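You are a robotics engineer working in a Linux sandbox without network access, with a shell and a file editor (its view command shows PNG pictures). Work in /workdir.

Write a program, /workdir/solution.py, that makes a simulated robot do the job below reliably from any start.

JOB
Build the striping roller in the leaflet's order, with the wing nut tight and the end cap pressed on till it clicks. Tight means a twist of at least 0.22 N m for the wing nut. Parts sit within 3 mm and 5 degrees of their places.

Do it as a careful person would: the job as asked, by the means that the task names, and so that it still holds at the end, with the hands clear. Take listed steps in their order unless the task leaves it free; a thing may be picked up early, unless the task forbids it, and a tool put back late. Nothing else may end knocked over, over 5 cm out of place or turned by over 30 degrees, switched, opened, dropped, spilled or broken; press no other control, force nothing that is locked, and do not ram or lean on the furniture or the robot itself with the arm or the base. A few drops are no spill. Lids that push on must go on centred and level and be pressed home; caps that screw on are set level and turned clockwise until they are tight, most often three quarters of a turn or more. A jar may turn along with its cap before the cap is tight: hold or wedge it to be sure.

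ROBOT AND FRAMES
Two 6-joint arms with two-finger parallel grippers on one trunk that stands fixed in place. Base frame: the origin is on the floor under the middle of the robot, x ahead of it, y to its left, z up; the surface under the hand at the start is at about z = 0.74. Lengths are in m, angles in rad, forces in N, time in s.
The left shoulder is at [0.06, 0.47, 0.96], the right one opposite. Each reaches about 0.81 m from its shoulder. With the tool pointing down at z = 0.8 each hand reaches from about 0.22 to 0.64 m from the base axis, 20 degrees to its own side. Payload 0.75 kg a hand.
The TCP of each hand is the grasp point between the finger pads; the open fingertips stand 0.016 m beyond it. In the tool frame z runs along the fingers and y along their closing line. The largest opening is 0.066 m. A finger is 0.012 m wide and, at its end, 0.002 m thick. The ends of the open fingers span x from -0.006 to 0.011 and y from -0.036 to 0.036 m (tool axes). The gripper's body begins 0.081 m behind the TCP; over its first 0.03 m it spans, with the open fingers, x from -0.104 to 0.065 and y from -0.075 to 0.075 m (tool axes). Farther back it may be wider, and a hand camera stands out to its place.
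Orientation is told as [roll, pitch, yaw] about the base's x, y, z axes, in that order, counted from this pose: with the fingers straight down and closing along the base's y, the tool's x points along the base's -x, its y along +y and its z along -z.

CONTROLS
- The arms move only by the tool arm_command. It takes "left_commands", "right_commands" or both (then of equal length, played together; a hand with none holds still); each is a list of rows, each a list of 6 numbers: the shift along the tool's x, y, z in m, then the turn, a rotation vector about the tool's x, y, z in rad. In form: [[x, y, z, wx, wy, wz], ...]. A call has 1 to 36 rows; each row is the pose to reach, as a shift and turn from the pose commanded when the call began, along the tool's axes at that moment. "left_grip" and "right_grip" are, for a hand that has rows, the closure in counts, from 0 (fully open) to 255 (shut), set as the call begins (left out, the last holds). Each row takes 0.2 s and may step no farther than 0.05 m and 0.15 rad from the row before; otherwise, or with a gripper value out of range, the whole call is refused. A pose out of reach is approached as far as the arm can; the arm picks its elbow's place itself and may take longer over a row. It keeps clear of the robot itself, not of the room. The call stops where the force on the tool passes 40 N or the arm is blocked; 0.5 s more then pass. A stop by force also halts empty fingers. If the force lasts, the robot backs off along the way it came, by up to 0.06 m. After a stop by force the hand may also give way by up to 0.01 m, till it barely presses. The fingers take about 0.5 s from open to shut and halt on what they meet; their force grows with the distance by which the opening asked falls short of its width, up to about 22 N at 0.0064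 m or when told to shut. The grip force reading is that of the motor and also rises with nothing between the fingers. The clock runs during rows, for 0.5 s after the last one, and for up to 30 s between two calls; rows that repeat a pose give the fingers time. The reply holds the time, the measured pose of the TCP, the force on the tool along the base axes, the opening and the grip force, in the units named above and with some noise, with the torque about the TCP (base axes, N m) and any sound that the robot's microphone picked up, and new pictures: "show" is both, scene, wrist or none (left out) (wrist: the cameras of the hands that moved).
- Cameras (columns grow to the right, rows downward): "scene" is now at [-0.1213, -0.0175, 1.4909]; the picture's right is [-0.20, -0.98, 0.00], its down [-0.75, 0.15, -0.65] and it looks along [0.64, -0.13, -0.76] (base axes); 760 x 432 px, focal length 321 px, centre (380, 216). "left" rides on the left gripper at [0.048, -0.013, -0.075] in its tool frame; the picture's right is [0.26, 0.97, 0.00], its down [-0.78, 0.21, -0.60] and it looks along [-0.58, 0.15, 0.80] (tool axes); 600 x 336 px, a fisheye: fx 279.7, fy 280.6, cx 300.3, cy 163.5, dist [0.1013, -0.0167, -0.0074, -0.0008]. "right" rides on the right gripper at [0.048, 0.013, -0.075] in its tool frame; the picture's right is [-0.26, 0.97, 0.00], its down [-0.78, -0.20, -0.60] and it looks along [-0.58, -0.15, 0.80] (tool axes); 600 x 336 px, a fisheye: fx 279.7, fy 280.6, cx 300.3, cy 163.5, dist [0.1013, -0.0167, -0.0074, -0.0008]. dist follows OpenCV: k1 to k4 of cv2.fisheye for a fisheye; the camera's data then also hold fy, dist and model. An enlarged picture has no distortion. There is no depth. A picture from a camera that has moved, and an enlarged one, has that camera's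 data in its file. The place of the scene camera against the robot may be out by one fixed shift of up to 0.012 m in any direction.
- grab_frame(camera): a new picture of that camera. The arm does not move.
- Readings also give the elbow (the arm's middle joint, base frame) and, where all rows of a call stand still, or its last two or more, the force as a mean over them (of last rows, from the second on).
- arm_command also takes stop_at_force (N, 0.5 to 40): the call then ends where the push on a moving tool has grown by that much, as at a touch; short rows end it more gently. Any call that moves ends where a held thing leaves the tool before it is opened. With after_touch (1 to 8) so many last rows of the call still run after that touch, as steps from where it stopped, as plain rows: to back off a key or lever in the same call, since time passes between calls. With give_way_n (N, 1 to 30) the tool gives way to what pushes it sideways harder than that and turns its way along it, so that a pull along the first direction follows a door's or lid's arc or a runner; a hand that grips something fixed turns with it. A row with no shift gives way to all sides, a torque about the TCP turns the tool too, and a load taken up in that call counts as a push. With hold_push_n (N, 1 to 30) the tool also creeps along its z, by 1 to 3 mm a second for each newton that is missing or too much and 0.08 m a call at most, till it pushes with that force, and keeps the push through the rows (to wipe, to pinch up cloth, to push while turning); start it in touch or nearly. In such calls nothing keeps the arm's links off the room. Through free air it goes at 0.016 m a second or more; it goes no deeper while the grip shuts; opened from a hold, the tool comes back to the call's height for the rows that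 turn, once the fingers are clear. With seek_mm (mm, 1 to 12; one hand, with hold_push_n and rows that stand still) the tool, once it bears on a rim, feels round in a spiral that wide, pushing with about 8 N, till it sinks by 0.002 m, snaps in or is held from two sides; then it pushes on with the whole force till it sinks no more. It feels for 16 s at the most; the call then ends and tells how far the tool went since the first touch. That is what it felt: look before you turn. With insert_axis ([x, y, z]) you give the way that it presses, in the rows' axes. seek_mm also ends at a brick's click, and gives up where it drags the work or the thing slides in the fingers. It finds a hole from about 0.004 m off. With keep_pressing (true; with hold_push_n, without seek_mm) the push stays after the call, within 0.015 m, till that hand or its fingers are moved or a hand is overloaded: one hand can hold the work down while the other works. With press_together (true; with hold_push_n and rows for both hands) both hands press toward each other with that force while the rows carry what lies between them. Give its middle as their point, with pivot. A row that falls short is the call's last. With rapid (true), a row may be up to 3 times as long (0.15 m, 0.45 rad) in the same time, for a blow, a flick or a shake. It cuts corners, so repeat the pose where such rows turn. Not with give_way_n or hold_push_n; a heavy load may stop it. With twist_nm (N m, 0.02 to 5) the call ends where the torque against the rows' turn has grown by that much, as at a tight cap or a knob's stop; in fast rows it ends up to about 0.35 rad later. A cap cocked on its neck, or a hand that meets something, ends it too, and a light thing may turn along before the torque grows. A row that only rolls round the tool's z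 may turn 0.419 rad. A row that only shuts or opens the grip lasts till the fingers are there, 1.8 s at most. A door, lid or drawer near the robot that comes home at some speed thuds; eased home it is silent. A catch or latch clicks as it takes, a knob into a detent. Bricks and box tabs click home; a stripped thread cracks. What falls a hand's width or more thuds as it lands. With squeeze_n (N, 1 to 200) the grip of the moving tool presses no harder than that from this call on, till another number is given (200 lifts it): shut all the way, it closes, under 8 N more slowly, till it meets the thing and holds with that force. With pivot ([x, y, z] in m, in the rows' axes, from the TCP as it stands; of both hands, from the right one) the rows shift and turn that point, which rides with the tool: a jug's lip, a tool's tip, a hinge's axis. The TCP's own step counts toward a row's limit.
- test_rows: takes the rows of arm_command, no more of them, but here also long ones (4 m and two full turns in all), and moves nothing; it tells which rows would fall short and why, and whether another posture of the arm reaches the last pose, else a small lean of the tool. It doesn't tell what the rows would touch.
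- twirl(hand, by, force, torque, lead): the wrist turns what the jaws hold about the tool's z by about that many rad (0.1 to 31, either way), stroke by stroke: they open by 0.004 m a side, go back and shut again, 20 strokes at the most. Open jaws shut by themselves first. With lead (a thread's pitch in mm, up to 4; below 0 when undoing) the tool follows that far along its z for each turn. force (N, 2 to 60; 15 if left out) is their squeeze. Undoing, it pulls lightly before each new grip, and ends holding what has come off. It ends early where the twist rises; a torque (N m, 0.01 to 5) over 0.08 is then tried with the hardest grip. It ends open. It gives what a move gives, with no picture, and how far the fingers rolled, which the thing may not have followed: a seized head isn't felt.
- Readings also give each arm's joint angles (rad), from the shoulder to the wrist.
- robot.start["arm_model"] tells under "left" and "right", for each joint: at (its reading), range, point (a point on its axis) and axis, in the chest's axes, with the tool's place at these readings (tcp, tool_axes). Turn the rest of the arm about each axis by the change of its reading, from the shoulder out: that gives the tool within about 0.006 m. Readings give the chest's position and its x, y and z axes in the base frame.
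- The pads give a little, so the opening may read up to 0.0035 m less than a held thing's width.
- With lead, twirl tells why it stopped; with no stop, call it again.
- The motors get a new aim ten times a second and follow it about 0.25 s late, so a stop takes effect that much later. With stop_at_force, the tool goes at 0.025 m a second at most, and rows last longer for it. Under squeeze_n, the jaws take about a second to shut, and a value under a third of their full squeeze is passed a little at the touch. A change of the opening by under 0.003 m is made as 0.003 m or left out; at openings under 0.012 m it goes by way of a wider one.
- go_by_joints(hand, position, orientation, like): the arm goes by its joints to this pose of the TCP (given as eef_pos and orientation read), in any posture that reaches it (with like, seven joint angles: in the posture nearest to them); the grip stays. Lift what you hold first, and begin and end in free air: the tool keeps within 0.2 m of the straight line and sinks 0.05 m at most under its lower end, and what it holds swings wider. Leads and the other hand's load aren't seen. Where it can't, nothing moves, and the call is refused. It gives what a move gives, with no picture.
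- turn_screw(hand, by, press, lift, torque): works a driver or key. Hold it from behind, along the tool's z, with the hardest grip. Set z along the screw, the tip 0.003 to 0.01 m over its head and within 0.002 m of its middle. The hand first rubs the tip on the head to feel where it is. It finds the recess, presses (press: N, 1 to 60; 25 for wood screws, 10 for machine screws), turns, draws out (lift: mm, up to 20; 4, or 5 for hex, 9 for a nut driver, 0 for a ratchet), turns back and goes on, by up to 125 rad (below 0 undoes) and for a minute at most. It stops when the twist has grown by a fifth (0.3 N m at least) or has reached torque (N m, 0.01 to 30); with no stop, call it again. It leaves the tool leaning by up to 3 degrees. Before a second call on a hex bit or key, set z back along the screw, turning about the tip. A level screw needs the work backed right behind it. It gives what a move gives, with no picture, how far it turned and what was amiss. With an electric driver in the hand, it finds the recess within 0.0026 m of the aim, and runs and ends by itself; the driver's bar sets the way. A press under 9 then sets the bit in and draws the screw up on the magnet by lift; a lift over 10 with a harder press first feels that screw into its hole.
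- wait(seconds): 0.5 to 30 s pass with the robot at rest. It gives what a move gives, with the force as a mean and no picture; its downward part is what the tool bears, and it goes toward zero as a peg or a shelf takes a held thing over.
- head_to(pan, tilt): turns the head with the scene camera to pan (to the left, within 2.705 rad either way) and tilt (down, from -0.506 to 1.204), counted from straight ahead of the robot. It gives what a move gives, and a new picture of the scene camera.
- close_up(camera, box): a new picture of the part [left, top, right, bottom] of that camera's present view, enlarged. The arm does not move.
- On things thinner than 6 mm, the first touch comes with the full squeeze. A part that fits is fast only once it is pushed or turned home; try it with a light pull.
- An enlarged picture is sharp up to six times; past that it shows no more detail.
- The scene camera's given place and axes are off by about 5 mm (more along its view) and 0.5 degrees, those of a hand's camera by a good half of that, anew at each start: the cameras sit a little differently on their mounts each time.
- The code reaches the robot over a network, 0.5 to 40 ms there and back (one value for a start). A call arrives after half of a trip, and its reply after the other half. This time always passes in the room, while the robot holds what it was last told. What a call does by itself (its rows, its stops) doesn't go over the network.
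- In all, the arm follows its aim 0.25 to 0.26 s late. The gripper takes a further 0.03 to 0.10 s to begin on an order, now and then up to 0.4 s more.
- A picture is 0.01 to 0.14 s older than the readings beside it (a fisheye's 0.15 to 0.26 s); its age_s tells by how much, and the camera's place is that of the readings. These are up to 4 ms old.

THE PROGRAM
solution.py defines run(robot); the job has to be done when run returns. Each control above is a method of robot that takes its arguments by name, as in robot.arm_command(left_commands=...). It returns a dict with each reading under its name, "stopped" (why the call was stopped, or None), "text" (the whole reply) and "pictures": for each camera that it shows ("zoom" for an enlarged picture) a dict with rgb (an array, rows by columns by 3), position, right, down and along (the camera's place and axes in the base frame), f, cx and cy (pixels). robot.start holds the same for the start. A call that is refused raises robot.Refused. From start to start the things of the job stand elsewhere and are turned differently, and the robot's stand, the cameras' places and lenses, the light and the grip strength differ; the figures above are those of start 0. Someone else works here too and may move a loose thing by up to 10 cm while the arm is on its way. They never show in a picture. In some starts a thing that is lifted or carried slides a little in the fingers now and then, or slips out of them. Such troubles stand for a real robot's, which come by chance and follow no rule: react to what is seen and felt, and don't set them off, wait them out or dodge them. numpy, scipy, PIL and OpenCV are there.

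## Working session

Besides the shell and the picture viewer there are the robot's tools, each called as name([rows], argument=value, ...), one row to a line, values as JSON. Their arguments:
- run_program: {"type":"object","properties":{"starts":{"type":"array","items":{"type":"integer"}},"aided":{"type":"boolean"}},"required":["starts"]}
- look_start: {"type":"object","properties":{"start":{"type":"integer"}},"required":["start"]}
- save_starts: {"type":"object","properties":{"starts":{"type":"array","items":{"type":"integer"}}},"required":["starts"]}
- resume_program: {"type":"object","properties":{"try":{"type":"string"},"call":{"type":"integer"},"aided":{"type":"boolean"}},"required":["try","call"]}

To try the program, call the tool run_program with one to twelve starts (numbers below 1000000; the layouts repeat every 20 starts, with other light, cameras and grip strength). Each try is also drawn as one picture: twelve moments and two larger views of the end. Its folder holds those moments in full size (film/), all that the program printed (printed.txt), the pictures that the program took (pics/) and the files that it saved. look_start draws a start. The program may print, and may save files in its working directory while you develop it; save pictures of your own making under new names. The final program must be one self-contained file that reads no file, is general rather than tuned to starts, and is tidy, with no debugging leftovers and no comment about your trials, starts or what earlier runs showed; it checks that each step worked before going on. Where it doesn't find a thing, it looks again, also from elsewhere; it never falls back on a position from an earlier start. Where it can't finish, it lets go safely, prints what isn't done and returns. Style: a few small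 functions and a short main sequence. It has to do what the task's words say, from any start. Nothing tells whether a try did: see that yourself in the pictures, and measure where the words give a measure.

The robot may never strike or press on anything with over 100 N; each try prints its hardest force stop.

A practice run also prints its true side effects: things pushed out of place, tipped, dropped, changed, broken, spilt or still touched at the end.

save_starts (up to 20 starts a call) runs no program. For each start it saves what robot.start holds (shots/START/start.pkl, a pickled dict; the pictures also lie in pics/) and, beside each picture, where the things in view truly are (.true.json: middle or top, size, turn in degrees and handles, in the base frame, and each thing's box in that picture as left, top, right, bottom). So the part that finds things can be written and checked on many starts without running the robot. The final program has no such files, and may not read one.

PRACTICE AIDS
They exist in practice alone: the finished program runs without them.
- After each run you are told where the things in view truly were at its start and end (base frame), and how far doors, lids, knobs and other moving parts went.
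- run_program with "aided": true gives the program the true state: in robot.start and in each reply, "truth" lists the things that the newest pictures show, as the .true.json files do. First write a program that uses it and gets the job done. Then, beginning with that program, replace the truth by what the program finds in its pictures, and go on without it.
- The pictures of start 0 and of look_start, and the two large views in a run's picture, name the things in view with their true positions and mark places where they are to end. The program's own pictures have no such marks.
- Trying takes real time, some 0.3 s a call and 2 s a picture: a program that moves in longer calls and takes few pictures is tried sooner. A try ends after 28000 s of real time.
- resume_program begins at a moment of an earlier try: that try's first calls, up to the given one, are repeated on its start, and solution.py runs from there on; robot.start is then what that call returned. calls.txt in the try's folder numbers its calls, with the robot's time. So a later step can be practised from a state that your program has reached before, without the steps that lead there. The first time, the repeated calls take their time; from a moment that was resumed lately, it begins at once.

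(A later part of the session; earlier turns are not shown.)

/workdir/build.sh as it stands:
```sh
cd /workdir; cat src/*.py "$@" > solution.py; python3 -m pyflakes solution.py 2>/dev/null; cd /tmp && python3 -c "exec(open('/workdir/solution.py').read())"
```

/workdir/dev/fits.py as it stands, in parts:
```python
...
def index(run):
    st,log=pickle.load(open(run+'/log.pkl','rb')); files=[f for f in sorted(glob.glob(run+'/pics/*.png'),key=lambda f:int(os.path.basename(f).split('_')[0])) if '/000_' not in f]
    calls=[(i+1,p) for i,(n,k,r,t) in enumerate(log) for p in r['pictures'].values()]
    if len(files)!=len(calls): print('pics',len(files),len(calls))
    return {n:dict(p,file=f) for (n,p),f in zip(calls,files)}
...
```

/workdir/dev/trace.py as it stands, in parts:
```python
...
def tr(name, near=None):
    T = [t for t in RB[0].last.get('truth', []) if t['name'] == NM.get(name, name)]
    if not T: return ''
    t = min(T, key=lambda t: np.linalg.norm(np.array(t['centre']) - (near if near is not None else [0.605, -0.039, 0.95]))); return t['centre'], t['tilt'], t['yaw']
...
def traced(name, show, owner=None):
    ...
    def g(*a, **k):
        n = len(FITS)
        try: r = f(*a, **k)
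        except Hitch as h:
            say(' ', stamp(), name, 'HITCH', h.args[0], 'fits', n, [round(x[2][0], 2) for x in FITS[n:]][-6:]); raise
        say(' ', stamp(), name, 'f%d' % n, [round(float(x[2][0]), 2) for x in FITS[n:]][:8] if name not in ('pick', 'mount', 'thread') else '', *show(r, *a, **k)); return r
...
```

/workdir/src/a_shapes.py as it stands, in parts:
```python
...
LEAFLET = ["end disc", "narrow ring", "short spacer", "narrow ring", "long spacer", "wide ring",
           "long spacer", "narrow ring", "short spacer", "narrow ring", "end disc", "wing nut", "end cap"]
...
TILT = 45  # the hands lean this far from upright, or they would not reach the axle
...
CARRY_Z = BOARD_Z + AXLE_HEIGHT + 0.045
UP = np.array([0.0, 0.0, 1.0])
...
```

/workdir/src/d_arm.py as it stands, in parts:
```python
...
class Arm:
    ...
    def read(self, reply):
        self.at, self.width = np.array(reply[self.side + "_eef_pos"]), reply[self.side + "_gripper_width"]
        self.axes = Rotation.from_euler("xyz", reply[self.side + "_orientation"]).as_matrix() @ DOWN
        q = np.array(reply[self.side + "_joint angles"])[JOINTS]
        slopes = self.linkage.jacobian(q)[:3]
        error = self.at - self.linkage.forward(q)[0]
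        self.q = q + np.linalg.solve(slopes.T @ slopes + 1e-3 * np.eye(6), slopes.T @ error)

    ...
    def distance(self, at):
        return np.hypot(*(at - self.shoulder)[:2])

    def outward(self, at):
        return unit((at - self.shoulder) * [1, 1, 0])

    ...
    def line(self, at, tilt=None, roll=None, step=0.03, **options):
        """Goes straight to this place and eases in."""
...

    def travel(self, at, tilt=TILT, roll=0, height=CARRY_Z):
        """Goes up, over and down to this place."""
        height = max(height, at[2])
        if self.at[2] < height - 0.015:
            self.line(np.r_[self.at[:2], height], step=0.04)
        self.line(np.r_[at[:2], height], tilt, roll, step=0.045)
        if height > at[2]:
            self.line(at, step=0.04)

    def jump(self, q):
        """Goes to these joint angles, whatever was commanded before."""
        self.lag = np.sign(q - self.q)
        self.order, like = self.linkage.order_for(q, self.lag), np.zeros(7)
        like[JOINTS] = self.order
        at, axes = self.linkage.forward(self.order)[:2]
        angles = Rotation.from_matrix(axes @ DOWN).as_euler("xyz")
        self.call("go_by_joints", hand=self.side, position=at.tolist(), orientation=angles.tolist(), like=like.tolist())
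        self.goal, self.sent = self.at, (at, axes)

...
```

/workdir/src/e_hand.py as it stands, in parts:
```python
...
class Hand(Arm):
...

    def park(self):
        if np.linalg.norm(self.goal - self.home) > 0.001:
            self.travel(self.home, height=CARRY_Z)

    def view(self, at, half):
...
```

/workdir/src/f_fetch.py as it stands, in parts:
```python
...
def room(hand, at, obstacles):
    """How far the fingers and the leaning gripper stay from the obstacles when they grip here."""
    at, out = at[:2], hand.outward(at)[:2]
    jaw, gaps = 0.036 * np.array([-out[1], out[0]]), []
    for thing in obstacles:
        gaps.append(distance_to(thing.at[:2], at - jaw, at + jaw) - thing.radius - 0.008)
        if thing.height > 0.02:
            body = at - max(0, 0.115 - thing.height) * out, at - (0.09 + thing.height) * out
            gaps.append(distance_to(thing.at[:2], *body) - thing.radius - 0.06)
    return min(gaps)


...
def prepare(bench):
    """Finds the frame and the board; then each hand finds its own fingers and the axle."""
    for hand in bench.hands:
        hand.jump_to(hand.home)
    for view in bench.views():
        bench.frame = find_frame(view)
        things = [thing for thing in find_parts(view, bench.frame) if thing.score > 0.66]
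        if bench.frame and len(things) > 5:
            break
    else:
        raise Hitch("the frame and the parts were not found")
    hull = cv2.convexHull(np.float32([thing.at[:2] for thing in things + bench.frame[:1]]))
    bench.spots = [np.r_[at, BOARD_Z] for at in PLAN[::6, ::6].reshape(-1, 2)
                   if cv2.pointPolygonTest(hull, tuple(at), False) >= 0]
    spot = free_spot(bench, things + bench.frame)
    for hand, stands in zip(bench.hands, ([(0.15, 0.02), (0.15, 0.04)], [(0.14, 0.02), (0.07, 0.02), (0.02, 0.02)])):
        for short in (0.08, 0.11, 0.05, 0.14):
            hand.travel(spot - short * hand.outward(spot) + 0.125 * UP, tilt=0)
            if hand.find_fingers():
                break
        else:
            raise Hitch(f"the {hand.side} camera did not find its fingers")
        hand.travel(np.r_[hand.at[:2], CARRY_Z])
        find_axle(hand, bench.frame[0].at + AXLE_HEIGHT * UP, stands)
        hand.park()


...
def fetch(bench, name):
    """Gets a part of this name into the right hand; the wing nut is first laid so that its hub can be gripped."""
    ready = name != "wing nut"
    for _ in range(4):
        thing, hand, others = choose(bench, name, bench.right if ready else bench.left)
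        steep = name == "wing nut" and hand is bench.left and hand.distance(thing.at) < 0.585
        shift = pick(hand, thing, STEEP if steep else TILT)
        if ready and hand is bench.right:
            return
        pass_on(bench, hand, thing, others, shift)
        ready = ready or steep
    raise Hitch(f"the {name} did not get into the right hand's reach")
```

```bash
cd /workdir; cat runs/031_start7/log.txt; cut -c1-220 runs/031_start4/log.txt; wc -l src/*
```

```text
  #4 t6 free_spot f0 [] [0.494 0.012] [48.4, 30.1]
  #7 t13 find_fingers f0 [0.75] left [11.4, -2.5, 15.7]
  #13 t22 find_axle f1 [0.78, 0.85] left [-10.2, -13.4, -8.9] [0.0047 0.0007 1.    ]
  #19 t32 recover f3 [] left
  #23 t37 recover f3 [] right
  #4 t6 free_spot f0 [] [0.482 0.012] [36.5, 30.3]
  #7 t12 find_fingers f0 [0.82] left [8.6, 1.7, 14.3]
  #14 t23 find_axle f1 [0.76, 0.75] left [9.9, -0.7, -3.6] [ 0.0091 -0.1007  0.9949]
  #19 t33 find_fingers f3 [0.85] right [7.0, -2.3, 15.1]
  #27 t44 find_axle f4 [0.77, 0.81, 0.86] right [13.5, 0.3, -6.2] [0.0172 0.1433 0.9895]
POINT end disc #29 t49
  #30 t49 choose f7 [] end disc left [0.3793 0.0239] 0.76 room 12.5 15
  #33 t55 first_look f7 [0.65] [4.4, 2.3, -2.1] [-0.0613 -0.0569  0.9965]
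  #35 t57 pick HITCH the end disc was moved fits 7 [np.float64(0.65), np.float64(0.1)]
  #40 t66 recover f9 [] left
  #44 t72 recover f9 [] right
  #46 t75 watch f9 [0.81] [0.7, -0.0, 1.2]
  #46 t75 depth_on_axle f9 [0.81, 0.26] None 163.0 ([0.415, -0.024, 0.756], 0, -134.0)
  #49 t80 choose f11 [] end disc left [0.5325 0.179 ] 0.75 room 15.8 15
  #52 t85 first_look f11 [0.67] [5.8, -0.1, -1.7] [-0.0325 -0.0767  0.9965]
  #62 t95 check_load f15 [0.72] 0.0319 [-0.8, 0.3, 0.4] ([0.541, 0.18, 0.808], 1, -135.0)
  #62 t95 pick f11  [0.79, 0.73, 0.69]
  #62 t95 free_spot f16 [] [0.494 0.012] [25.6, 25.6]
  #73 t110 put f16 [] [3.2, 1.7, 0.5]
  #76 t115 choose f16 [] end disc right [0.4947 0.0099] 0.63 room 24.1 15
  #79 t121 first_look f16 [0.66] [-12.4, 5.4, -4.6] [-0.0509  0.1156  0.992 ]
  #90 t133 check_load f20 [0.72] 0.0322 [1.6, 0.3, 2.5] ([0.496, 0.014, 0.806], 1, -149.0)
  #90 t133 pick f16  [0.81, 0.75, 0.73]
  #94 t138 check_load f21 [0.71] 0.0322 [1.9, 0.4, 2.5] ([0.609, -0.035, 0.965], 2, -156.0)
  #96 t141 watch f22 [0.7] [-0.0, -0.1, 0.0]
  #99 t143 gauge f23 [0.74, 0.82, 0.76, 0.73] e [-1.7, -2.8] gap 12.9 lean [0.6, -0.3] ([0.604, -0.036, 0.944], 1, -155.0)
  #109 t154 gauge f27 [0.72, 0.96, 0.77, 0.74] e [0.4, 0.5] gap 3.3 lean [0.6, -0.2] ([0.606, -0.04, 0.934], 0, -155.0)
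  #122 t163 gauge f31 [0.66, 0.91, 0.8, 0.78] e [0.2, 1.0] gap -9.7 lean [0.4, -0.6] ([0.606, -0.041, 0.921], 0, -156.0)
  #127 t170 watch f35 [0.84] [0.6, 0.0, 1.1]
  #127 t170 depth_on_axle f35 [0.84, 0.63] 163.9 163.0 ([0.604, -0.039, 0.768], 0, -173.0)
POINT narrow ring #127 t170
  #132 t180 choose f37 [] narrow ring left [0.6782 0.3276] 0.75 room 24.8 14
  #135 t185 first_look f37 [0.66] [9.1, -1.3, -1.7] [-0.0067 -0.0889  0.996 ]
  #144 t194 check_load f41 [0.82] 0.0448 [-0.8, 0.1, 0.1] ([0.69, 0.328, 0.809], 0, -135.0)
  #144 t194 pick f37  [0.7, 0.7, 0.72]
  #144 t194 free_spot f42 [] [0.494 0.012] [25.6, 25.6]
  #155 t210 put f42 [] [3.2, 1.4, 0.8]
  #158 t216 choose f42 [] narrow ring right [0.4975 0.0099] 0.83 room 21.5 14
  #161 t222 first_look f42 [0.77] [-6.0, 9.0, -8.5] [-0.0686  0.095   0.9931]
  #171 t232 check_load f46 [0.78] 0.0445 [-0.1, -0.1, 0.5] ([0.501, 0.013, 0.808], 0, -167.0)
  #171 t232 pick f42  [0.81, 0.78, 0.72]
  #175 t237 check_load f47 [0.79] 0.0445 [0.0, -0.1, 0.6] ([0.609, -0.037, 0.966], 1, -174.0)
  #177 t241 watch f48 [0.74] [-0.6, -0.6, -0.3]
  #180 t242 gauge f49 [0.8, 0.96, 0.83, 0.66] e [-0.6, 1.5] gap 13.1 lean [-0.1, 0.8] ([0.605, -0.04, 0.946], 1, -173.0)
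  #188 t250 gauge f53 [0.81, 0.98, 0.84, 0.68] e [0.8, 1.3] gap 3.0 lean [0.3, 0.6] ([0.605, -0.041, 0.935], 1, -174.0)
  #197 t259 gauge f57 [0.81, 0.97, 0.8, 0.82] e [0.1, 0.7] gap -8.0 lean [0.3, 0.4] ([0.604, -0.039, 0.925], 1, -174.0)
   >> 199 None ['heard: thud'] [-3.4, -2.9, 0.6] [0.13, -0.14, 0.03]
  #202 t266 watch f61 [0.85] [1.2, 0.5, 1.5]
  #202 t266 depth_on_axle f61 [0.85, 0.64] 155.3 155.0 ([0.605, -0.039, 0.777], 0, -166.0)
POINT short spacer #202 t266
  #207 t276 choose f63 [] short spacer left [0.5818 0.2286] 0.87 room 13.8 12
  #210 t281 first_look f63 [0.72] [6.1, -0.6, -1.8] [-0.0219 -0.0911  0.9956]
  #220 t291 check_load f67 [0.77] 0.0213 [-0.0, 0.0, 0.6] ([0.59, 0.23, 0.808], 0, -135.0)
  #220 t291 pick f63  [0.71, 0.75, 0.74]
  #220 t291 free_spot f68 [] [0.494 0.012] [25.6, 25.6]
  #231 t308 put f68 [] [2.8, 1.1, 1.6]
  #234 t313 choose f68 [] short spacer right [0.4943 0.0099] 0.88 room 24.4 12
  #237 t319 first_look f68 [0.76] [-6.9, 10.1, -8.6] [-0.0673  0.0934  0.9934]
  #247 t330 check_load f72 [0.75] 0.0216 [-0.8, 0.0, 2.4] ([0.5, 0.013, 0.806], 1, -150.0)
  #247 t330 pick f68  [0.76, 0.77, 0.78]
  #251 t335 check_load f73 [0.72] 0.0213 [-0.9, 0.1, 2.1] ([0.609, -0.037, 0.963], 1, -157.0)
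  #253 t338 watch f74 [0.7] [0.3, 0.3, 0.2]
  #256 t340 gauge f75 [0.7, 0.87, 0.71, 0.71] e [1.2, -2.7] gap 12.8 lean [0.2, 0.0] ([0.601, -0.038, 0.945], 0, -157.0)
  #272 t353 gauge f79 [0.69, 0.94, 0.69, 0.72] e [1.1, 0.6] gap -1.8 lean [0.4, -0.1] ([0.604, -0.04, 0.93], 0, -157.0)
  #280 t360 gauge f83 [0.69, 0.91, 0.7, 0.77] e [0.5, -1.2] gap 0.0 lean [0.2, -0.4] ([0.603, -0.038, 0.931], 0, -157.0)
  #294 t374 gauge f87 [0.7, 0.94, 0.73, 0.78] e [0.3, 0.3] gap 1.6 lean [0.0, 0.1] ([0.603, -0.038, 0.933], 0, -157.0)
  #302 t384 gauge f91 [0.7, 0.93, 0.7, 0.78] e [0.0, -0.4] gap -6.8 lean [0.3, 0.1] ([0.604, -0.038, 0.925], 0, -158.0)
  #307 t391 watch f95 [0.84] [0.9, 0.3, 1.2]
  #307 t391 depth_on_axle f95 [0.84, 0.59] 145.4 144.0 ([0.604, -0.038, 0.787], 0, -151.0)
  161 src/a_shapes.py
  152 src/b_view.py
  111 src/c_scene.py
  210 src/d_arm.py
  156 src/e_hand.py
  138 src/f_fetch.py
  127 src/g_mount.py
  107 src/h_nut.py
   19 src/i_run.py
 1181 total
```

```bash
cd /workdir; python3 - <<'E'
s=open('src/d_arm.py').read()
a=s.index('    def travel('); b=s.index('    def jump(')
s=s[:a]+s[b:]
open('src/d_arm.py','w').write(s)
s=open('src/e_hand.py').read()
s=s.replace('''    def park(self):
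        if np.linalg.norm(self.goal - self.home) > 0.001:
            self.travel(self.home, height=CARRY_Z)
''','''    def travel(self, at, tilt=TILT, roll=0, height=CARRY_Z):
        """Goes up to this height, over and down to this place."""
        attitude = (TILT, 0) if self.load is None else (self.tilt, self.roll)
        if self.at[2] < height - 0.015:
            self.line(np.r_[self.at[:2], height], *attitude, step=0.04)
        if at[2] < height:
            self.line(np.r_[at[:2], height], *attitude, step=0.045)
        self.line(at, tilt, roll, step=0.04)

    def park(self):
        if np.linalg.norm(self.goal - self.home) > 0.001:
            self.travel(self.home)
''')
open('src/e_hand.py','w').write(s)
s=open('src/f_fetch.py').read()
s=s.replace("- thing.radius - 0.06)","- thing.radius - min(0.06, 0.03 + thing.height / 3))")
s=s.replace('''        for short in (0.08, 0.11, 0.05, 0.14):
            hand.travel(spot - short * hand.outward(spot) + 0.125 * UP, tilt=0)
''','''        for reach in (0.52, 0.49, 0.55, 0.46):
            hand.travel(spot + (reach - hand.distance(spot)) * hand.outward(spot) + 0.125 * UP, tilt=0)
''')
s=s.replace("hand.travel(np.r_[hand.at[:2], CARRY_Z])\n","hand.line(np.r_[hand.at[:2], CARRY_Z], TILT)\n")
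s=s.replace("hand.distance(thing.at) < 0.585","hand.distance(thing.at) < 0.575")
open('src/f_fetch.py','w').write(s)
s=open('dev/trace.py').read()
s=s.replace("[round(x[2][0], 2) for x in FITS[n:]][-6:]","[round(float(x[2][0]), 2) for x in FITS[n:]][-6:]")
open('dev/trace.py','w').write(s)
E
cat > /tmp/short.py <<'E'
LEAFLET[:11] = []
_prepare = prepare
def prepare(b): _prepare(b); b.bare = 0.027
_see = see_nut
def see_nut(h, at, w):
    a, wings, gap = _see(h, at, w); t = tr('wing nut')
    return a, wings, (t[0][2] - 0.0085 - 0.899 if t else gap)
E
sh build.sh dev/trace.py /tmp/short.py
```

```text
(no output)
```

run_program(starts=[1,2,7], aided=true)

```text
start 1: the program ran to its end; ended at 3380 s after 1080 calls; force stops 0; side effects: none; picture: runs/032_start1/film.png
truly, at the start (base frame, m): end disc middle [0.541, 0.181, 0.756], turned -135.0 degrees; narrow foam ring middle [0.658, 0.191, 0.757], turned -135.0 degrees; short spacer middle [0.59, 0.23, 0.756], turned -135.0 degrees; narrow foam ring middle [0.714, 0.248, 0.757], turned -135.0 degrees; long spacer middle [0.336, -0.025, 0.76], turned -135.0 degrees; wide foam ring middle [0.318, -0.148, 0.765], turned -135.0 degrees; long spacer middle [0.29, -0.071, 0.76], turned -135.0 degrees; narrow foam ring middle [0.375, -0.092, 0.757], turned -135.0 degrees; short spacer middle [0.636, 0.276, 0.756], turned -135.0 degrees; narrow foam ring middle [0.689, 0.329, 0.757], turned -135.0 degrees; end disc middle [0.385, 0.025, 0.756], turned -135.0 degrees; wing nut middle [0.488, 0.127, 0.76], turned -135.0 degrees; end cap middle [0.431, 0.071, 0.76], turned -135.0 degrees; roller frame middle [0.541, -0.102, 0.84], turned -135.0 degrees; roller parts board middle [0.544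, 0.021, 0.789], turned -135.0 degrees
truly, at the end (base frame, m): end disc middle [0.543, 0.18, 0.756], turned -135.0 degrees; narrow foam ring middle [0.659, 0.191, 0.757], turned -135.0 degrees; short spacer middle [0.592, 0.23, 0.756], turned -135.0 degrees; narrow foam ring middle [0.716, 0.248, 0.757], turned -135.0 degrees; long spacer middle [0.338, -0.025, 0.76], turned -135.0 degrees; wide foam ring middle [0.32, -0.149, 0.765], turned -135.0 degrees; long spacer middle [0.292, -0.071, 0.76], turned -135.0 degrees; narrow foam ring middle [0.377, -0.092, 0.757], turned -135.0 degrees; short spacer middle [0.638, 0.276, 0.756], turned -135.0 degrees; narrow foam ring middle [0.691, 0.329, 0.757], turned -135.0 degrees; end disc middle [0.387, 0.024, 0.756], turned -135.0 degrees; wing nut middle [0.607, -0.039, 0.908], turned 44.0 degrees; end cap middle [0.443, 0.074, 0.76], turned -136.0 degrees; striped cloth middle [0.644, -0.595, 0.766], its own corners [[0.602, -0.541, 0.741], [0.556, -0.676, 0.741], [0.563, -0.645, 0.797], [0.777, -0.5, 0.741]], 18% lying open; roller frame middle [0.543, -0.103, 0.84], turned -135.0 degrees
Not done: wing nut, end cap; the wing nut did not get tight.

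start 2: the program ran to its end; ended at 322 s after 198 calls; force stops 0; side effects: none; picture: runs/032_start2/film.png
truly, at the start (base frame, m): end disc middle [0.541, 0.18, 0.756], turned -135.0 degrees; narrow foam ring middle [0.658, 0.191, 0.757], turned -135.0 degrees; short spacer middle [0.59, 0.23, 0.756], turned -135.0 degrees; narrow foam ring middle [0.714, 0.247, 0.757], turned -135.0 degrees; long spacer middle [0.336, -0.025, 0.76], turned -135.0 degrees; wide foam ring middle [0.318, -0.148, 0.765], turned -135.0 degrees; long spacer middle [0.29, -0.071, 0.76], turned -135.0 degrees; narrow foam ring middle [0.375, -0.092, 0.757], turned -135.0 degrees; short spacer middle [0.636, 0.276, 0.756], turned -135.0 degrees; narrow foam ring middle [0.689, 0.329, 0.757], turned -135.0 degrees; end disc middle [0.385, 0.025, 0.756], turned -135.0 degrees; wing nut middle [0.488, 0.127, 0.76], turned -135.0 degrees; end cap middle [0.431, 0.071, 0.76], turned -135.0 degrees; roller frame middle [0.541, -0.103, 0.84], turned -135.0 degrees; roller parts board middle [0.544, 0.021, 0.789], turned -135.0 degrees
truly, at the end (base frame, m): end disc middle [0.541, 0.18, 0.756], turned -135.0 degrees; narrow foam ring middle [0.658, 0.191, 0.757], turned -135.0 degrees; short spacer middle [0.59, 0.23, 0.756], turned -135.0 degrees; narrow foam ring middle [0.714, 0.247, 0.757], turned -135.0 degrees; long spacer middle [0.336, -0.025, 0.76], turned -135.0 degrees; wide foam ring middle [0.318, -0.149, 0.765], turned -135.0 degrees; long spacer middle [0.29, -0.071, 0.76], turned -135.0 degrees; narrow foam ring middle [0.375, -0.092, 0.757], turned -135.0 degrees; short spacer middle [0.636, 0.276, 0.756], turned -135.0 degrees; narrow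 foam ring middle [0.689, 0.329, 0.757], turned -135.0 degrees; end disc middle [0.385, 0.025, 0.756], turned -135.0 degrees; wing nut middle [0.43, 0.055, 0.76], turned 54.0 degrees; end cap middle [0.43, 0.075, 0.76], turned -134.0 degrees; striped cloth middle [0.644, -0.595, 0.766], its own corners [[0.602, -0.541, 0.741], [0.556, -0.676, 0.741], [0.563, -0.645, 0.797], [0.777, -0.5, 0.741]], 18% lying open; roller frame middle [0.541, -0.103, 0.84], turned -135.0 degrees
Not done: wing nut, end cap; the wing nut was not found.

start 7: the program ran to its end; ended at 1747 s after 837 calls; force stops 0; side effects: none; picture: runs/032_start7/film.png
truly, at the start (base frame, m): end disc middle [0.541, 0.181, 0.756], turned -135.0 degrees; narrow foam ring middle [0.658, 0.191, 0.757], turned -135.0 degrees; short spacer middle [0.59, 0.23, 0.756], turned -135.0 degrees; narrow foam ring middle [0.714, 0.248, 0.757], turned -135.0 degrees; long spacer middle [0.336, -0.025, 0.76], turned -135.0 degrees; wide foam ring middle [0.318, -0.148, 0.765], turned -135.0 degrees; long spacer middle [0.29, -0.071, 0.76], turned -135.0 degrees; narrow foam ring middle [0.375, -0.092, 0.757], turned -135.0 degrees; short spacer middle [0.636, 0.276, 0.756], turned -135.0 degrees; narrow foam ring middle [0.689, 0.329, 0.757], turned -135.0 degrees; end disc middle [0.385, 0.025, 0.756], turned -135.0 degrees; wing nut middle [0.488, 0.127, 0.76], turned -135.0 degrees; end cap middle [0.431, 0.071, 0.76], turned -135.0 degrees; roller frame middle [0.541, -0.102, 0.84], turned -135.0 degrees; roller parts board middle [0.544, 0.021, 0.789], turned -135.0 degrees
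truly, at the end (base frame, m): end disc middle [0.542, 0.18, 0.756], turned -135.0 degrees; narrow foam ring middle [0.658, 0.191, 0.757], turned -135.0 degrees; short spacer middle [0.591, 0.229, 0.756], turned -135.0 degrees; narrow foam ring middle [0.715, 0.247, 0.757], turned -135.0 degrees; long spacer middle [0.337, -0.025, 0.76], turned -135.0 degrees; wide foam ring middle [0.319, -0.149, 0.765], turned -135.0 degrees; long spacer middle [0.291, -0.071, 0.76], turned -135.0 degrees; narrow foam ring middle [0.376, -0.092, 0.757], turned -135.0 degrees; short spacer middle [0.637, 0.275, 0.756], turned -135.0 degrees; narrow foam ring middle [0.69, 0.328, 0.757], turned -135.0 degrees; end disc middle [0.386, 0.024, 0.756], turned -135.0 degrees; wing nut middle [0.605, -0.039, 0.908], turned 35.0 degrees; end cap middle [0.432, 0.07, 0.76], turned -135.0 degrees; roller frame middle [0.542, -0.103, 0.84], turned -135.0 degrees; roller parts board middle [0.545, 0.021, 0.789], turned -135.0 degrees; striping roller leaflet middle [1.006, 0.009, 0.873], turned -146.0 degrees
Not done: wing nut, end cap; a move fell short.
The right hand could not be cleared.
```

```bash
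cd /workdir; cut -c1-230 runs/032_start2/log.txt | sed -n 5,60p
```

```text
  #25 t41 find_axle f4 [0.81, 0.79, 0.82] right [-10.2, 3.8, -5.6] [0.0159 0.0521 0.9985]
POINT wing nut #27 t47
  #28 t47 choose f7 [] wing nut left [0.4918 0.1311] 0.8 room 15.1 14
  #31 t52 first_look f7 [0.72] [-4.6, -3.3, 0.2] [0.0119 0.008  0.9999]
  #41 t69 check_load f11 [0.59] 0.0168 [-0.8, -6.1, 4.8] ([0.49, 0.124, 0.81], 6, -135.0)
  #41 t69 pick f7  [0.75, 0.78, 0.68]
  #41 t69 free_spot f12 [] [0.434 0.06 ] [-9.7, -0.7]
  #52 t90 put f12 [] [-1.6, -2.2, 2.6]
  #61 t103 choose f12 [] wing nut left [0.5951 0.2324] 0.58 room 12.9 13
  #64 t108 first_look HITCH the wing nut was not found fits 12 [0.37]
  #64 t108 pick HITCH the wing nut was not found fits 12 [0.37]
  #69 t120 recover f13 [] left
  #73 t125 recover f13 [] right
  #75 t129 watch f13 [0.71] [-0.0, -0.1, 0.2]
  #75 t129 depth_on_axle f13 [0.71, 0.39] None 27.0 ([0.43, 0.055, 0.76], 0, 54.0)
  #84 t139 choose f15 [] wing nut left [0.6388 0.2781] 0.58 room 13.8 13
  #87 t144 first_look HITCH the wing nut was not found fits 15 [0.41]
  #87 t144 pick HITCH the wing nut was not found fits 15 [0.41]
  #92 t156 recover f16 [] left
  #96 t162 recover f16 [] right
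  #98 t165 watch f16 [0.71] [-0.2, -0.2, -0.2]
  #98 t165 depth_on_axle f16 [0.71, 0.39] None 27.0 ([0.43, 0.055, 0.76], 0, 54.0)
  #107 t175 choose f18 [] wing nut left [0.6387 0.2823] 0.58 room 15.4 13
  #110 t180 first_look HITCH the wing nut was not found fits 18 [0.38]
  #110 t180 pick HITCH the wing nut was not found fits 18 [0.38]
  #115 t193 recover f19 [] left
  #119 t198 recover f19 [] right
  #121 t201 watch f19 [0.68] [-0.2, -0.3, 0.1]
  #121 t201 depth_on_axle f19 [0.68, 0.4] None 27.0 ([0.43, 0.055, 0.76], 0, 54.0)
  #130 t211 choose f21 [] wing nut left [0.5889 0.2324] 0.58 room 10.9 9
  #133 t216 first_look HITCH the wing nut was not found fits 21 [0.39]
  #133 t216 pick HITCH the wing nut was not found fits 21 [0.39]
  #138 t229 recover f22 [] left
  #142 t234 recover f22 [] right
  #144 t237 watch f22 [0.54] [0.0, 0.0, 0.0]
  #144 t237 depth_on_axle f22 [0.54, 0.44] None 27.0 ([0.43, 0.055, 0.76], 0, 54.0)
  #153 t247 choose f24 [] wing nut left [0.5909 0.2324] 0.58 room 12.7 9
  #156 t252 first_look HITCH the wing nut was not found fits 24 [0.38]
  #156 t252 pick HITCH the wing nut was not found fits 24 [0.38]
  #161 t265 recover f25 [] left
  #165 t270 recover f25 [] right
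  #167 t273 watch f25 [0.71] [-0.3, -0.3, -0.1]
  #167 t273 depth_on_axle f25 [0.71, 0.38] None 27.0 ([0.43, 0.055, 0.76], 0, 54.0)
  #176 t284 choose f27 [] wing nut left [0.6388 0.2781] 0.59 room 13.8 13
  #179 t288 first_look HITCH the wing nut was not found fits 27 [0.36]
  #179 t288 pick HITCH the wing nut was not found fits 27 [0.36]
  #184 t301 recover f28 [] left
  #188 t306 recover f28 [] right
  #190 t310 watch f28 [0.68] [-0.0, -0.0, -0.1]
  #190 t310 depth_on_axle f28 [0.68, 0.42] None 27.0 ([0.43, 0.055, 0.76], 0, 54.0)
  #194 t316 recover f30 [] left
  #198 t322 recover f30 [] right
```

```bash
cd /workdir; cut -c1-230 runs/032_start1/log.txt | sed -n 6,60p; wc -l runs/032_start*/log.txt; grep -n ">>" runs/032_start1/log.txt | head -20 | cut -c1-330
```

```text
POINT wing nut #26 t46
  #27 t46 choose f7 [] wing nut left [0.4779 0.1172] 0.81 room 13.2 14
  #30 t52 first_look f7 [0.69] [11.1, 18.9, -3.9] [ 0.0515 -0.0107  0.9986]
  #40 t69 check_load f11 [0.67] 0.0172 [-0.4, -4.6, 0.6] ([0.487, 0.13, 0.813], 10, -135.0)
  #40 t69 pick f7  [0.74, 0.74, 0.7]
  #40 t69 free_spot f12 [] [0.41  0.048] [-14.3, -0.3]
  #51 t90 put f12 [] [6.3, -2.7, 5.3]
  #54 t97 choose f12 [] wing nut right [0.4084 0.0496] 0.64 room 9.7 15
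  #57 t103 first_look f12 [0.59] [19.5, -0.8, 4.5] [ 0.0603 -0.075   0.9954]
  #67 t117 check_load f16 [0.63] 0.0168 [-0.6, 0.5, 1.2] ([0.421, 0.057, 0.809], 0, 59.0)
  #67 t117 pick f12  [0.71, 0.7, 0.66]
  #70 t122 check_load f17 [0.69] 0.0168 [-0.9, 0.4, 1.3] ([0.613, -0.038, 0.968], 1, 40.0)
  #72 t126 watch f18 [0.6] [0.6, 0.6, 0.1]
  #75 t127 gauge f19 [0.67, 0.83, 0.68, 0.73] e [0.1, -1.4] gap 13.1 lean [-0.8, 0.1] ([0.604, -0.037, 0.949], 1, 39.0)
  #83 t137 gauge f23 [0.69, 0.9, 0.76, 0.75] e [1.6, -1.2] gap 0.5 lean [-1.7, 0.1] ([0.604, -0.038, 0.937], 2, 39.0)
  #91 t145 gauge f27 [0.66, 0.91, 0.74, 0.74] e [0.0, 0.2] gap -9.5 lean [-0.8, -0.4] ([0.605, -0.039, 0.927], 1, 39.0)
  #96 t151 watch f31 [0.65] [-0.2, -0.1, -0.2]
  #96 t151 depth_on_axle f31 [0.65, 0.7] 20.3 27.0 ([0.605, -0.039, 0.916], 0, 44.0)
POINT tighten #96 t151
  #101 t159 see_nut f33 [0.7, 0.43, 0.51, 0.15] [-0.0, 1.4, 2.2] tip [-0.7, -4.8, 23.7] wings 2 gap 11.2 ([0.605, -0.039, 0.916], 0, 44.0)
  #102 t161 sweep f37 [] 0 -> 0 0.0653 [1.0, 0.7, 2.7] [-0.14, 0.14, 0.06]
  #103 t161 see_nut f37 [0.73, 0.61, 0.47, 0.12] [0.8, -1.4, 1.1] tip [-0.3, -4.2, 11.2] wings 2 gap 5.6 ([0.605, -0.039, 0.916], 0, 44.0)
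  #104 t163 sweep f41 [] 0 -> -33 0.0653 [-10.8, -12.2, -1.8] [0.18, -0.03, 0.1]
  #105 t163 see_nut f41 [0.65, 0.63, 0.41, 0.17] [-3.1, 3.1, -5.8] tip [3.3, -1.2, 17.9] wings 2 gap 2.4 ([0.605, -0.039, 0.916], 0, 44.0)
  #106 t166 sweep f45 [] -33 -> 33 0.0653 [-13.5, -6.5, -0.3] [-0.01, -0.16, -0.15]
  #107 t166 see_nut f45 [0.67, 0.61, 0.49, 0.17] [2.3, -0.5, 6.7] tip [-2.0, -4.4, 4.6] wings 3 gap -1.8 ([0.605, -0.039, 0.916], 0, 44.0)
  #108 t167 sweep f49 [] 33 -> 33 0.0653 [-14.0, -6.8, -1.3] [-0.02, -0.18, -0.15]
  #109 t167 see_nut f49 [0.7, 0.6, 0.38, 0.15] [-0.6, -0.3, -1.5] tip [-0.1, 1.5, 2.6] wings 3 gap 2.9 ([0.605, -0.039, 0.916], 0, 44.0)
  #110 t172 sweep f53 [] 33 -> -33 0.0158 [-9.5, -10.6, -0.1] [0.24, -0.14, 0.13]
  #111 t176 sweep f53 [] -33 -> 32 0.0657 [-13.6, -6.6, -0.4] [-0.02, -0.16, -0.13]
  #112 t176 see_nut f53 [0.69, 0.7, 0.53, 0.17] [0.1, 0.9, 1.9] tip [-0.5, -5.1, 0.6] wings -56 gap 3.5 ([0.604, -0.038, 0.915], 0, -14.0)
  #113 t180 sweep f57 [] 32 -> -33 0.0406 [-11.1, -11.4, -0.1] [0.2, -0.07, 0.16]
  #114 t184 sweep f57 [] -33 -> 33 0.0657 [-13.5, -6.0, -0.8] [0.01, -0.16, -0.12]
  #115 t184 see_nut f57 [0.7, 0.7, 0.42, 0.17] [0.2, 0.3, -0.1] tip [-0.1, -4.4, 1.8] wings 59 gap -0.4 ([0.604, -0.039, 0.915], 0, -79.0)
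  #116 t188 sweep f61 [] 33 -> -33 0.0158 [-11.7, -10.5, 0.1] [0.22, -0.02, 0.13]
  #117 t192 sweep f61 [] -33 -> 18 0.0657 [-11.6, -5.6, -0.3] [-0.02, -0.17, -0.12]
  #118 t192 see_nut f61 [0.71, 0.39, 0.5, 0.17] [0.3, -0.7, -0.6] tip [-0.0, -2.9, 2.9] wings -9 gap 5.6 ([0.605, -0.038, 0.915], 0, -148.0)
  #119 t196 sweep f65 [] 18 -> -33 0.0158 [-9.9, -10.4, -0.7] [0.23, -0.1, 0.11]
  #120 t200 sweep f65 [] -33 -> 33 0.0657 [-11.8, -5.9, -0.2] [-0.05, -0.16, -0.14]
  #121 t200 see_nut f65 [0.71, 0.71, 0.55, 0.14] [0.3, 1.1, -0.3] tip [-0.8, -6.1, 1.7] wings -56 gap 3.4 ([0.604, -0.038, 0.915], 0, 165.0)
  #122 t204 sweep f69 [] 33 -> -33 0.0406 [-11.8, -11.8, 0.2] [0.13, -0.06, 0.13]
  #123 t208 sweep f69 [] -33 -> 33 0.0657 [-13.5, -6.9, 0.2] [-0.03, -0.16, -0.1]
  #124 t208 see_nut f69 [0.71, 0.73, 0.44, 0.16] [-0.6, 0.6, -0.2] tip [-0.0, -4.4, 1.2] wings 57 gap 8.4 ([0.604, -0.039, 0.915], 0, 99.0)
  #125 t212 sweep f73 [] 33 -> -33 0.0158 [-10.5, -12.0, -1.1] [0.16, -0.11, 0.12]
  #126 t216 sweep f73 [] -33 -> 16 0.066 [-10.9, -5.6, -0.9] [0.0, -0.18, -0.12]
  #127 t216 see_nut f73 [0.71, 0.58, 0.35, 0.14] [-0.4, -1.0, 0.1] tip [1.0, -3.0, 2.1] wings -10 gap -0.4 ([0.604, -0.039, 0.914], 0, 32.0)
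  #128 t219 sweep f77 [] 16 -> -33 0.0158 [-8.6, -10.7, 0.7] [0.26, -0.08, 0.13]
  #129 t223 sweep f77 [] -33 -> 33 0.0657 [-13.3, -6.9, -1.0] [0.02, -0.17, -0.12]
  #130 t223 see_nut f77 [0.71, 0.71, 0.54, 0.18] [-0.1, -0.2, -0.8] tip [-0.4, -4.2, 2.8] wings -56 gap 7.3 ([0.605, -0.039, 0.914], 0, -15.0)
  #131 t227 sweep f81 [] 33 -> -33 0.0406 [-9.9, -12.2, -0.6] [0.15, -0.05, 0.14]
  #132 t231 sweep f81 [] -33 -> 33 0.0657 [-15.2, -6.8, 0.1] [-0.03, -0.17, -0.1]
  #133 t231 see_nut f81 [0.71, 0.69, 0.4, 0.17] [0.8, 1.1, -0.4] tip [-0.7, -4.7, 2.5] wings 57 gap 1.7 ([0.605, -0.038, 0.914], 0, -81.0)
  #134 t236 sweep f85 [] 33 -> -33 0.0158 [-10.2, -13.0, -0.4] [0.15, -0.16, 0.11]
  #135 t239 sweep f85 [] -33 -> 16 0.0657 [-11.8, -6.4, 0.2] [0.03, -0.19, -0.09]
  #136 t239 see_nut f85 [0.7, 0.48, 0.46, 0.13] [-0.3, -1.0, 0.5] tip [-0.1, -3.4, 1.4] wings -10 gap 3.2 ([0.605, -0.039, 0.914], 0, -149.0)
   959 runs/032_start1/log.txt
    56 runs/032_start2/log.txt
   643 runs/032_start7/log.txt
  1658 total
649:   >> 735 stopped in row 21 (right hand): the torque grew by the amount asked; the commanded pose is now the measured one ['stopped in row 21 (right hand): the torque grew by the amount asked; the commanded pose is now the measured one'] [9.1, 8.8, 4.1] [-0.22, 0.16, 0.07]
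656:   >> 744 stopped in row 23 (right hand): the held thing left the tool; the commanded pose is now the measured one ['stopped in row 23 (right hand): the held thing left the tool; the commanded pose is now the measured one'] [4.4, 4.2, 1.3] [-0.04, 0.17, -0.07]
667:   >> 757 stopped in row 23 (right hand): the held thing left the tool; the commanded pose is now the measured one ['stopped in row 23 (right hand): the held thing left the tool; the commanded pose is now the measured one'] [3.8, 3.5, 0.9] [-0.01, 0.13, -0.06]
680:   >> 772 stopped in row 23 (right hand): the held thing left the tool; the commanded pose is now the measured one ['stopped in row 23 (right hand): the held thing left the tool; the commanded pose is now the measured one'] [-5.2, -5.5, -0.6] [0.15, -0.06, 0.06]
687:   >> 781 stopped in row 23 (right hand): the held thing left the tool; the commanded pose is now the measured one ['stopped in row 23 (right hand): the held thing left the tool; the commanded pose is now the measured one'] [-2.7, -3.4, -1.3] [0.16, -0.06, 0.1]
694:   >> 790 stopped in row 23 (right hand): the held thing left the tool; the commanded pose is now the measured one ['stopped in row 23 (right hand): the held thing left the tool; the commanded pose is now the measured one'] [3.2, 2.7, 1.8] [-0.04, 0.11, -0.06]
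701:   >> 799 stopped in row 23 (right hand): the held thing left the tool; the commanded pose is now the measured one ['stopped in row 23 (right hand): the held thing left the tool; the commanded pose is now the measured one'] [-0.3, -0.1, 0.4] [0.12, -0.01, 0.07]
708:   >> 808 stopped in row 23 (right hand): the held thing left the tool; the commanded pose is now the measured one ['stopped in row 23 (right hand): the held thing left the tool; the commanded pose is now the measured one'] [-2.1, -1.6, -0.8] [0.2, -0.06, 0.07]
745:   >> 847 stopped in row 23 (right hand): the held thing left the tool; the commanded pose is now the measured one ['stopped in row 23 (right hand): the held thing left the tool; the commanded pose is now the measured one'] [3.9, 2.9, 2.4] [-0.05, 0.16, -0.04]
760:   >> 864 stopped in row 23 (right hand): the held thing left the tool; the commanded pose is now the measured one ['stopped in row 23 (right hand): the held thing left the tool; the commanded pose is now the measured one'] [-5.8, -7.0, -1.0] [0.15, -0.06, 0.13]
767:   >> 873 stopped in row 23 (right hand): the held thing left the tool; the commanded pose is now the measured one ['stopped in row 23 (right hand): the held thing left the tool; the commanded pose is now the measured one'] [-8.4, -8.1, -0.4] [0.19, -0.07, 0.09]
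780:   >> 888 stopped in row 23 (right hand): the held thing left the tool; the commanded pose is now the measured one ['stopped in row 23 (right hand): the held thing left the tool; the commanded pose is now the measured one'] [-3.1, -3.5, -0.3] [0.18, -0.05, 0.1]
787:   >> 897 stopped in row 23 (right hand): the held thing left the tool; the commanded pose is now the measured one ['stopped in row 23 (right hand): the held thing left the tool; the commanded pose is now the measured one'] [-1.8, -2.6, -0.6] [0.22, -0.08, 0.07]
```

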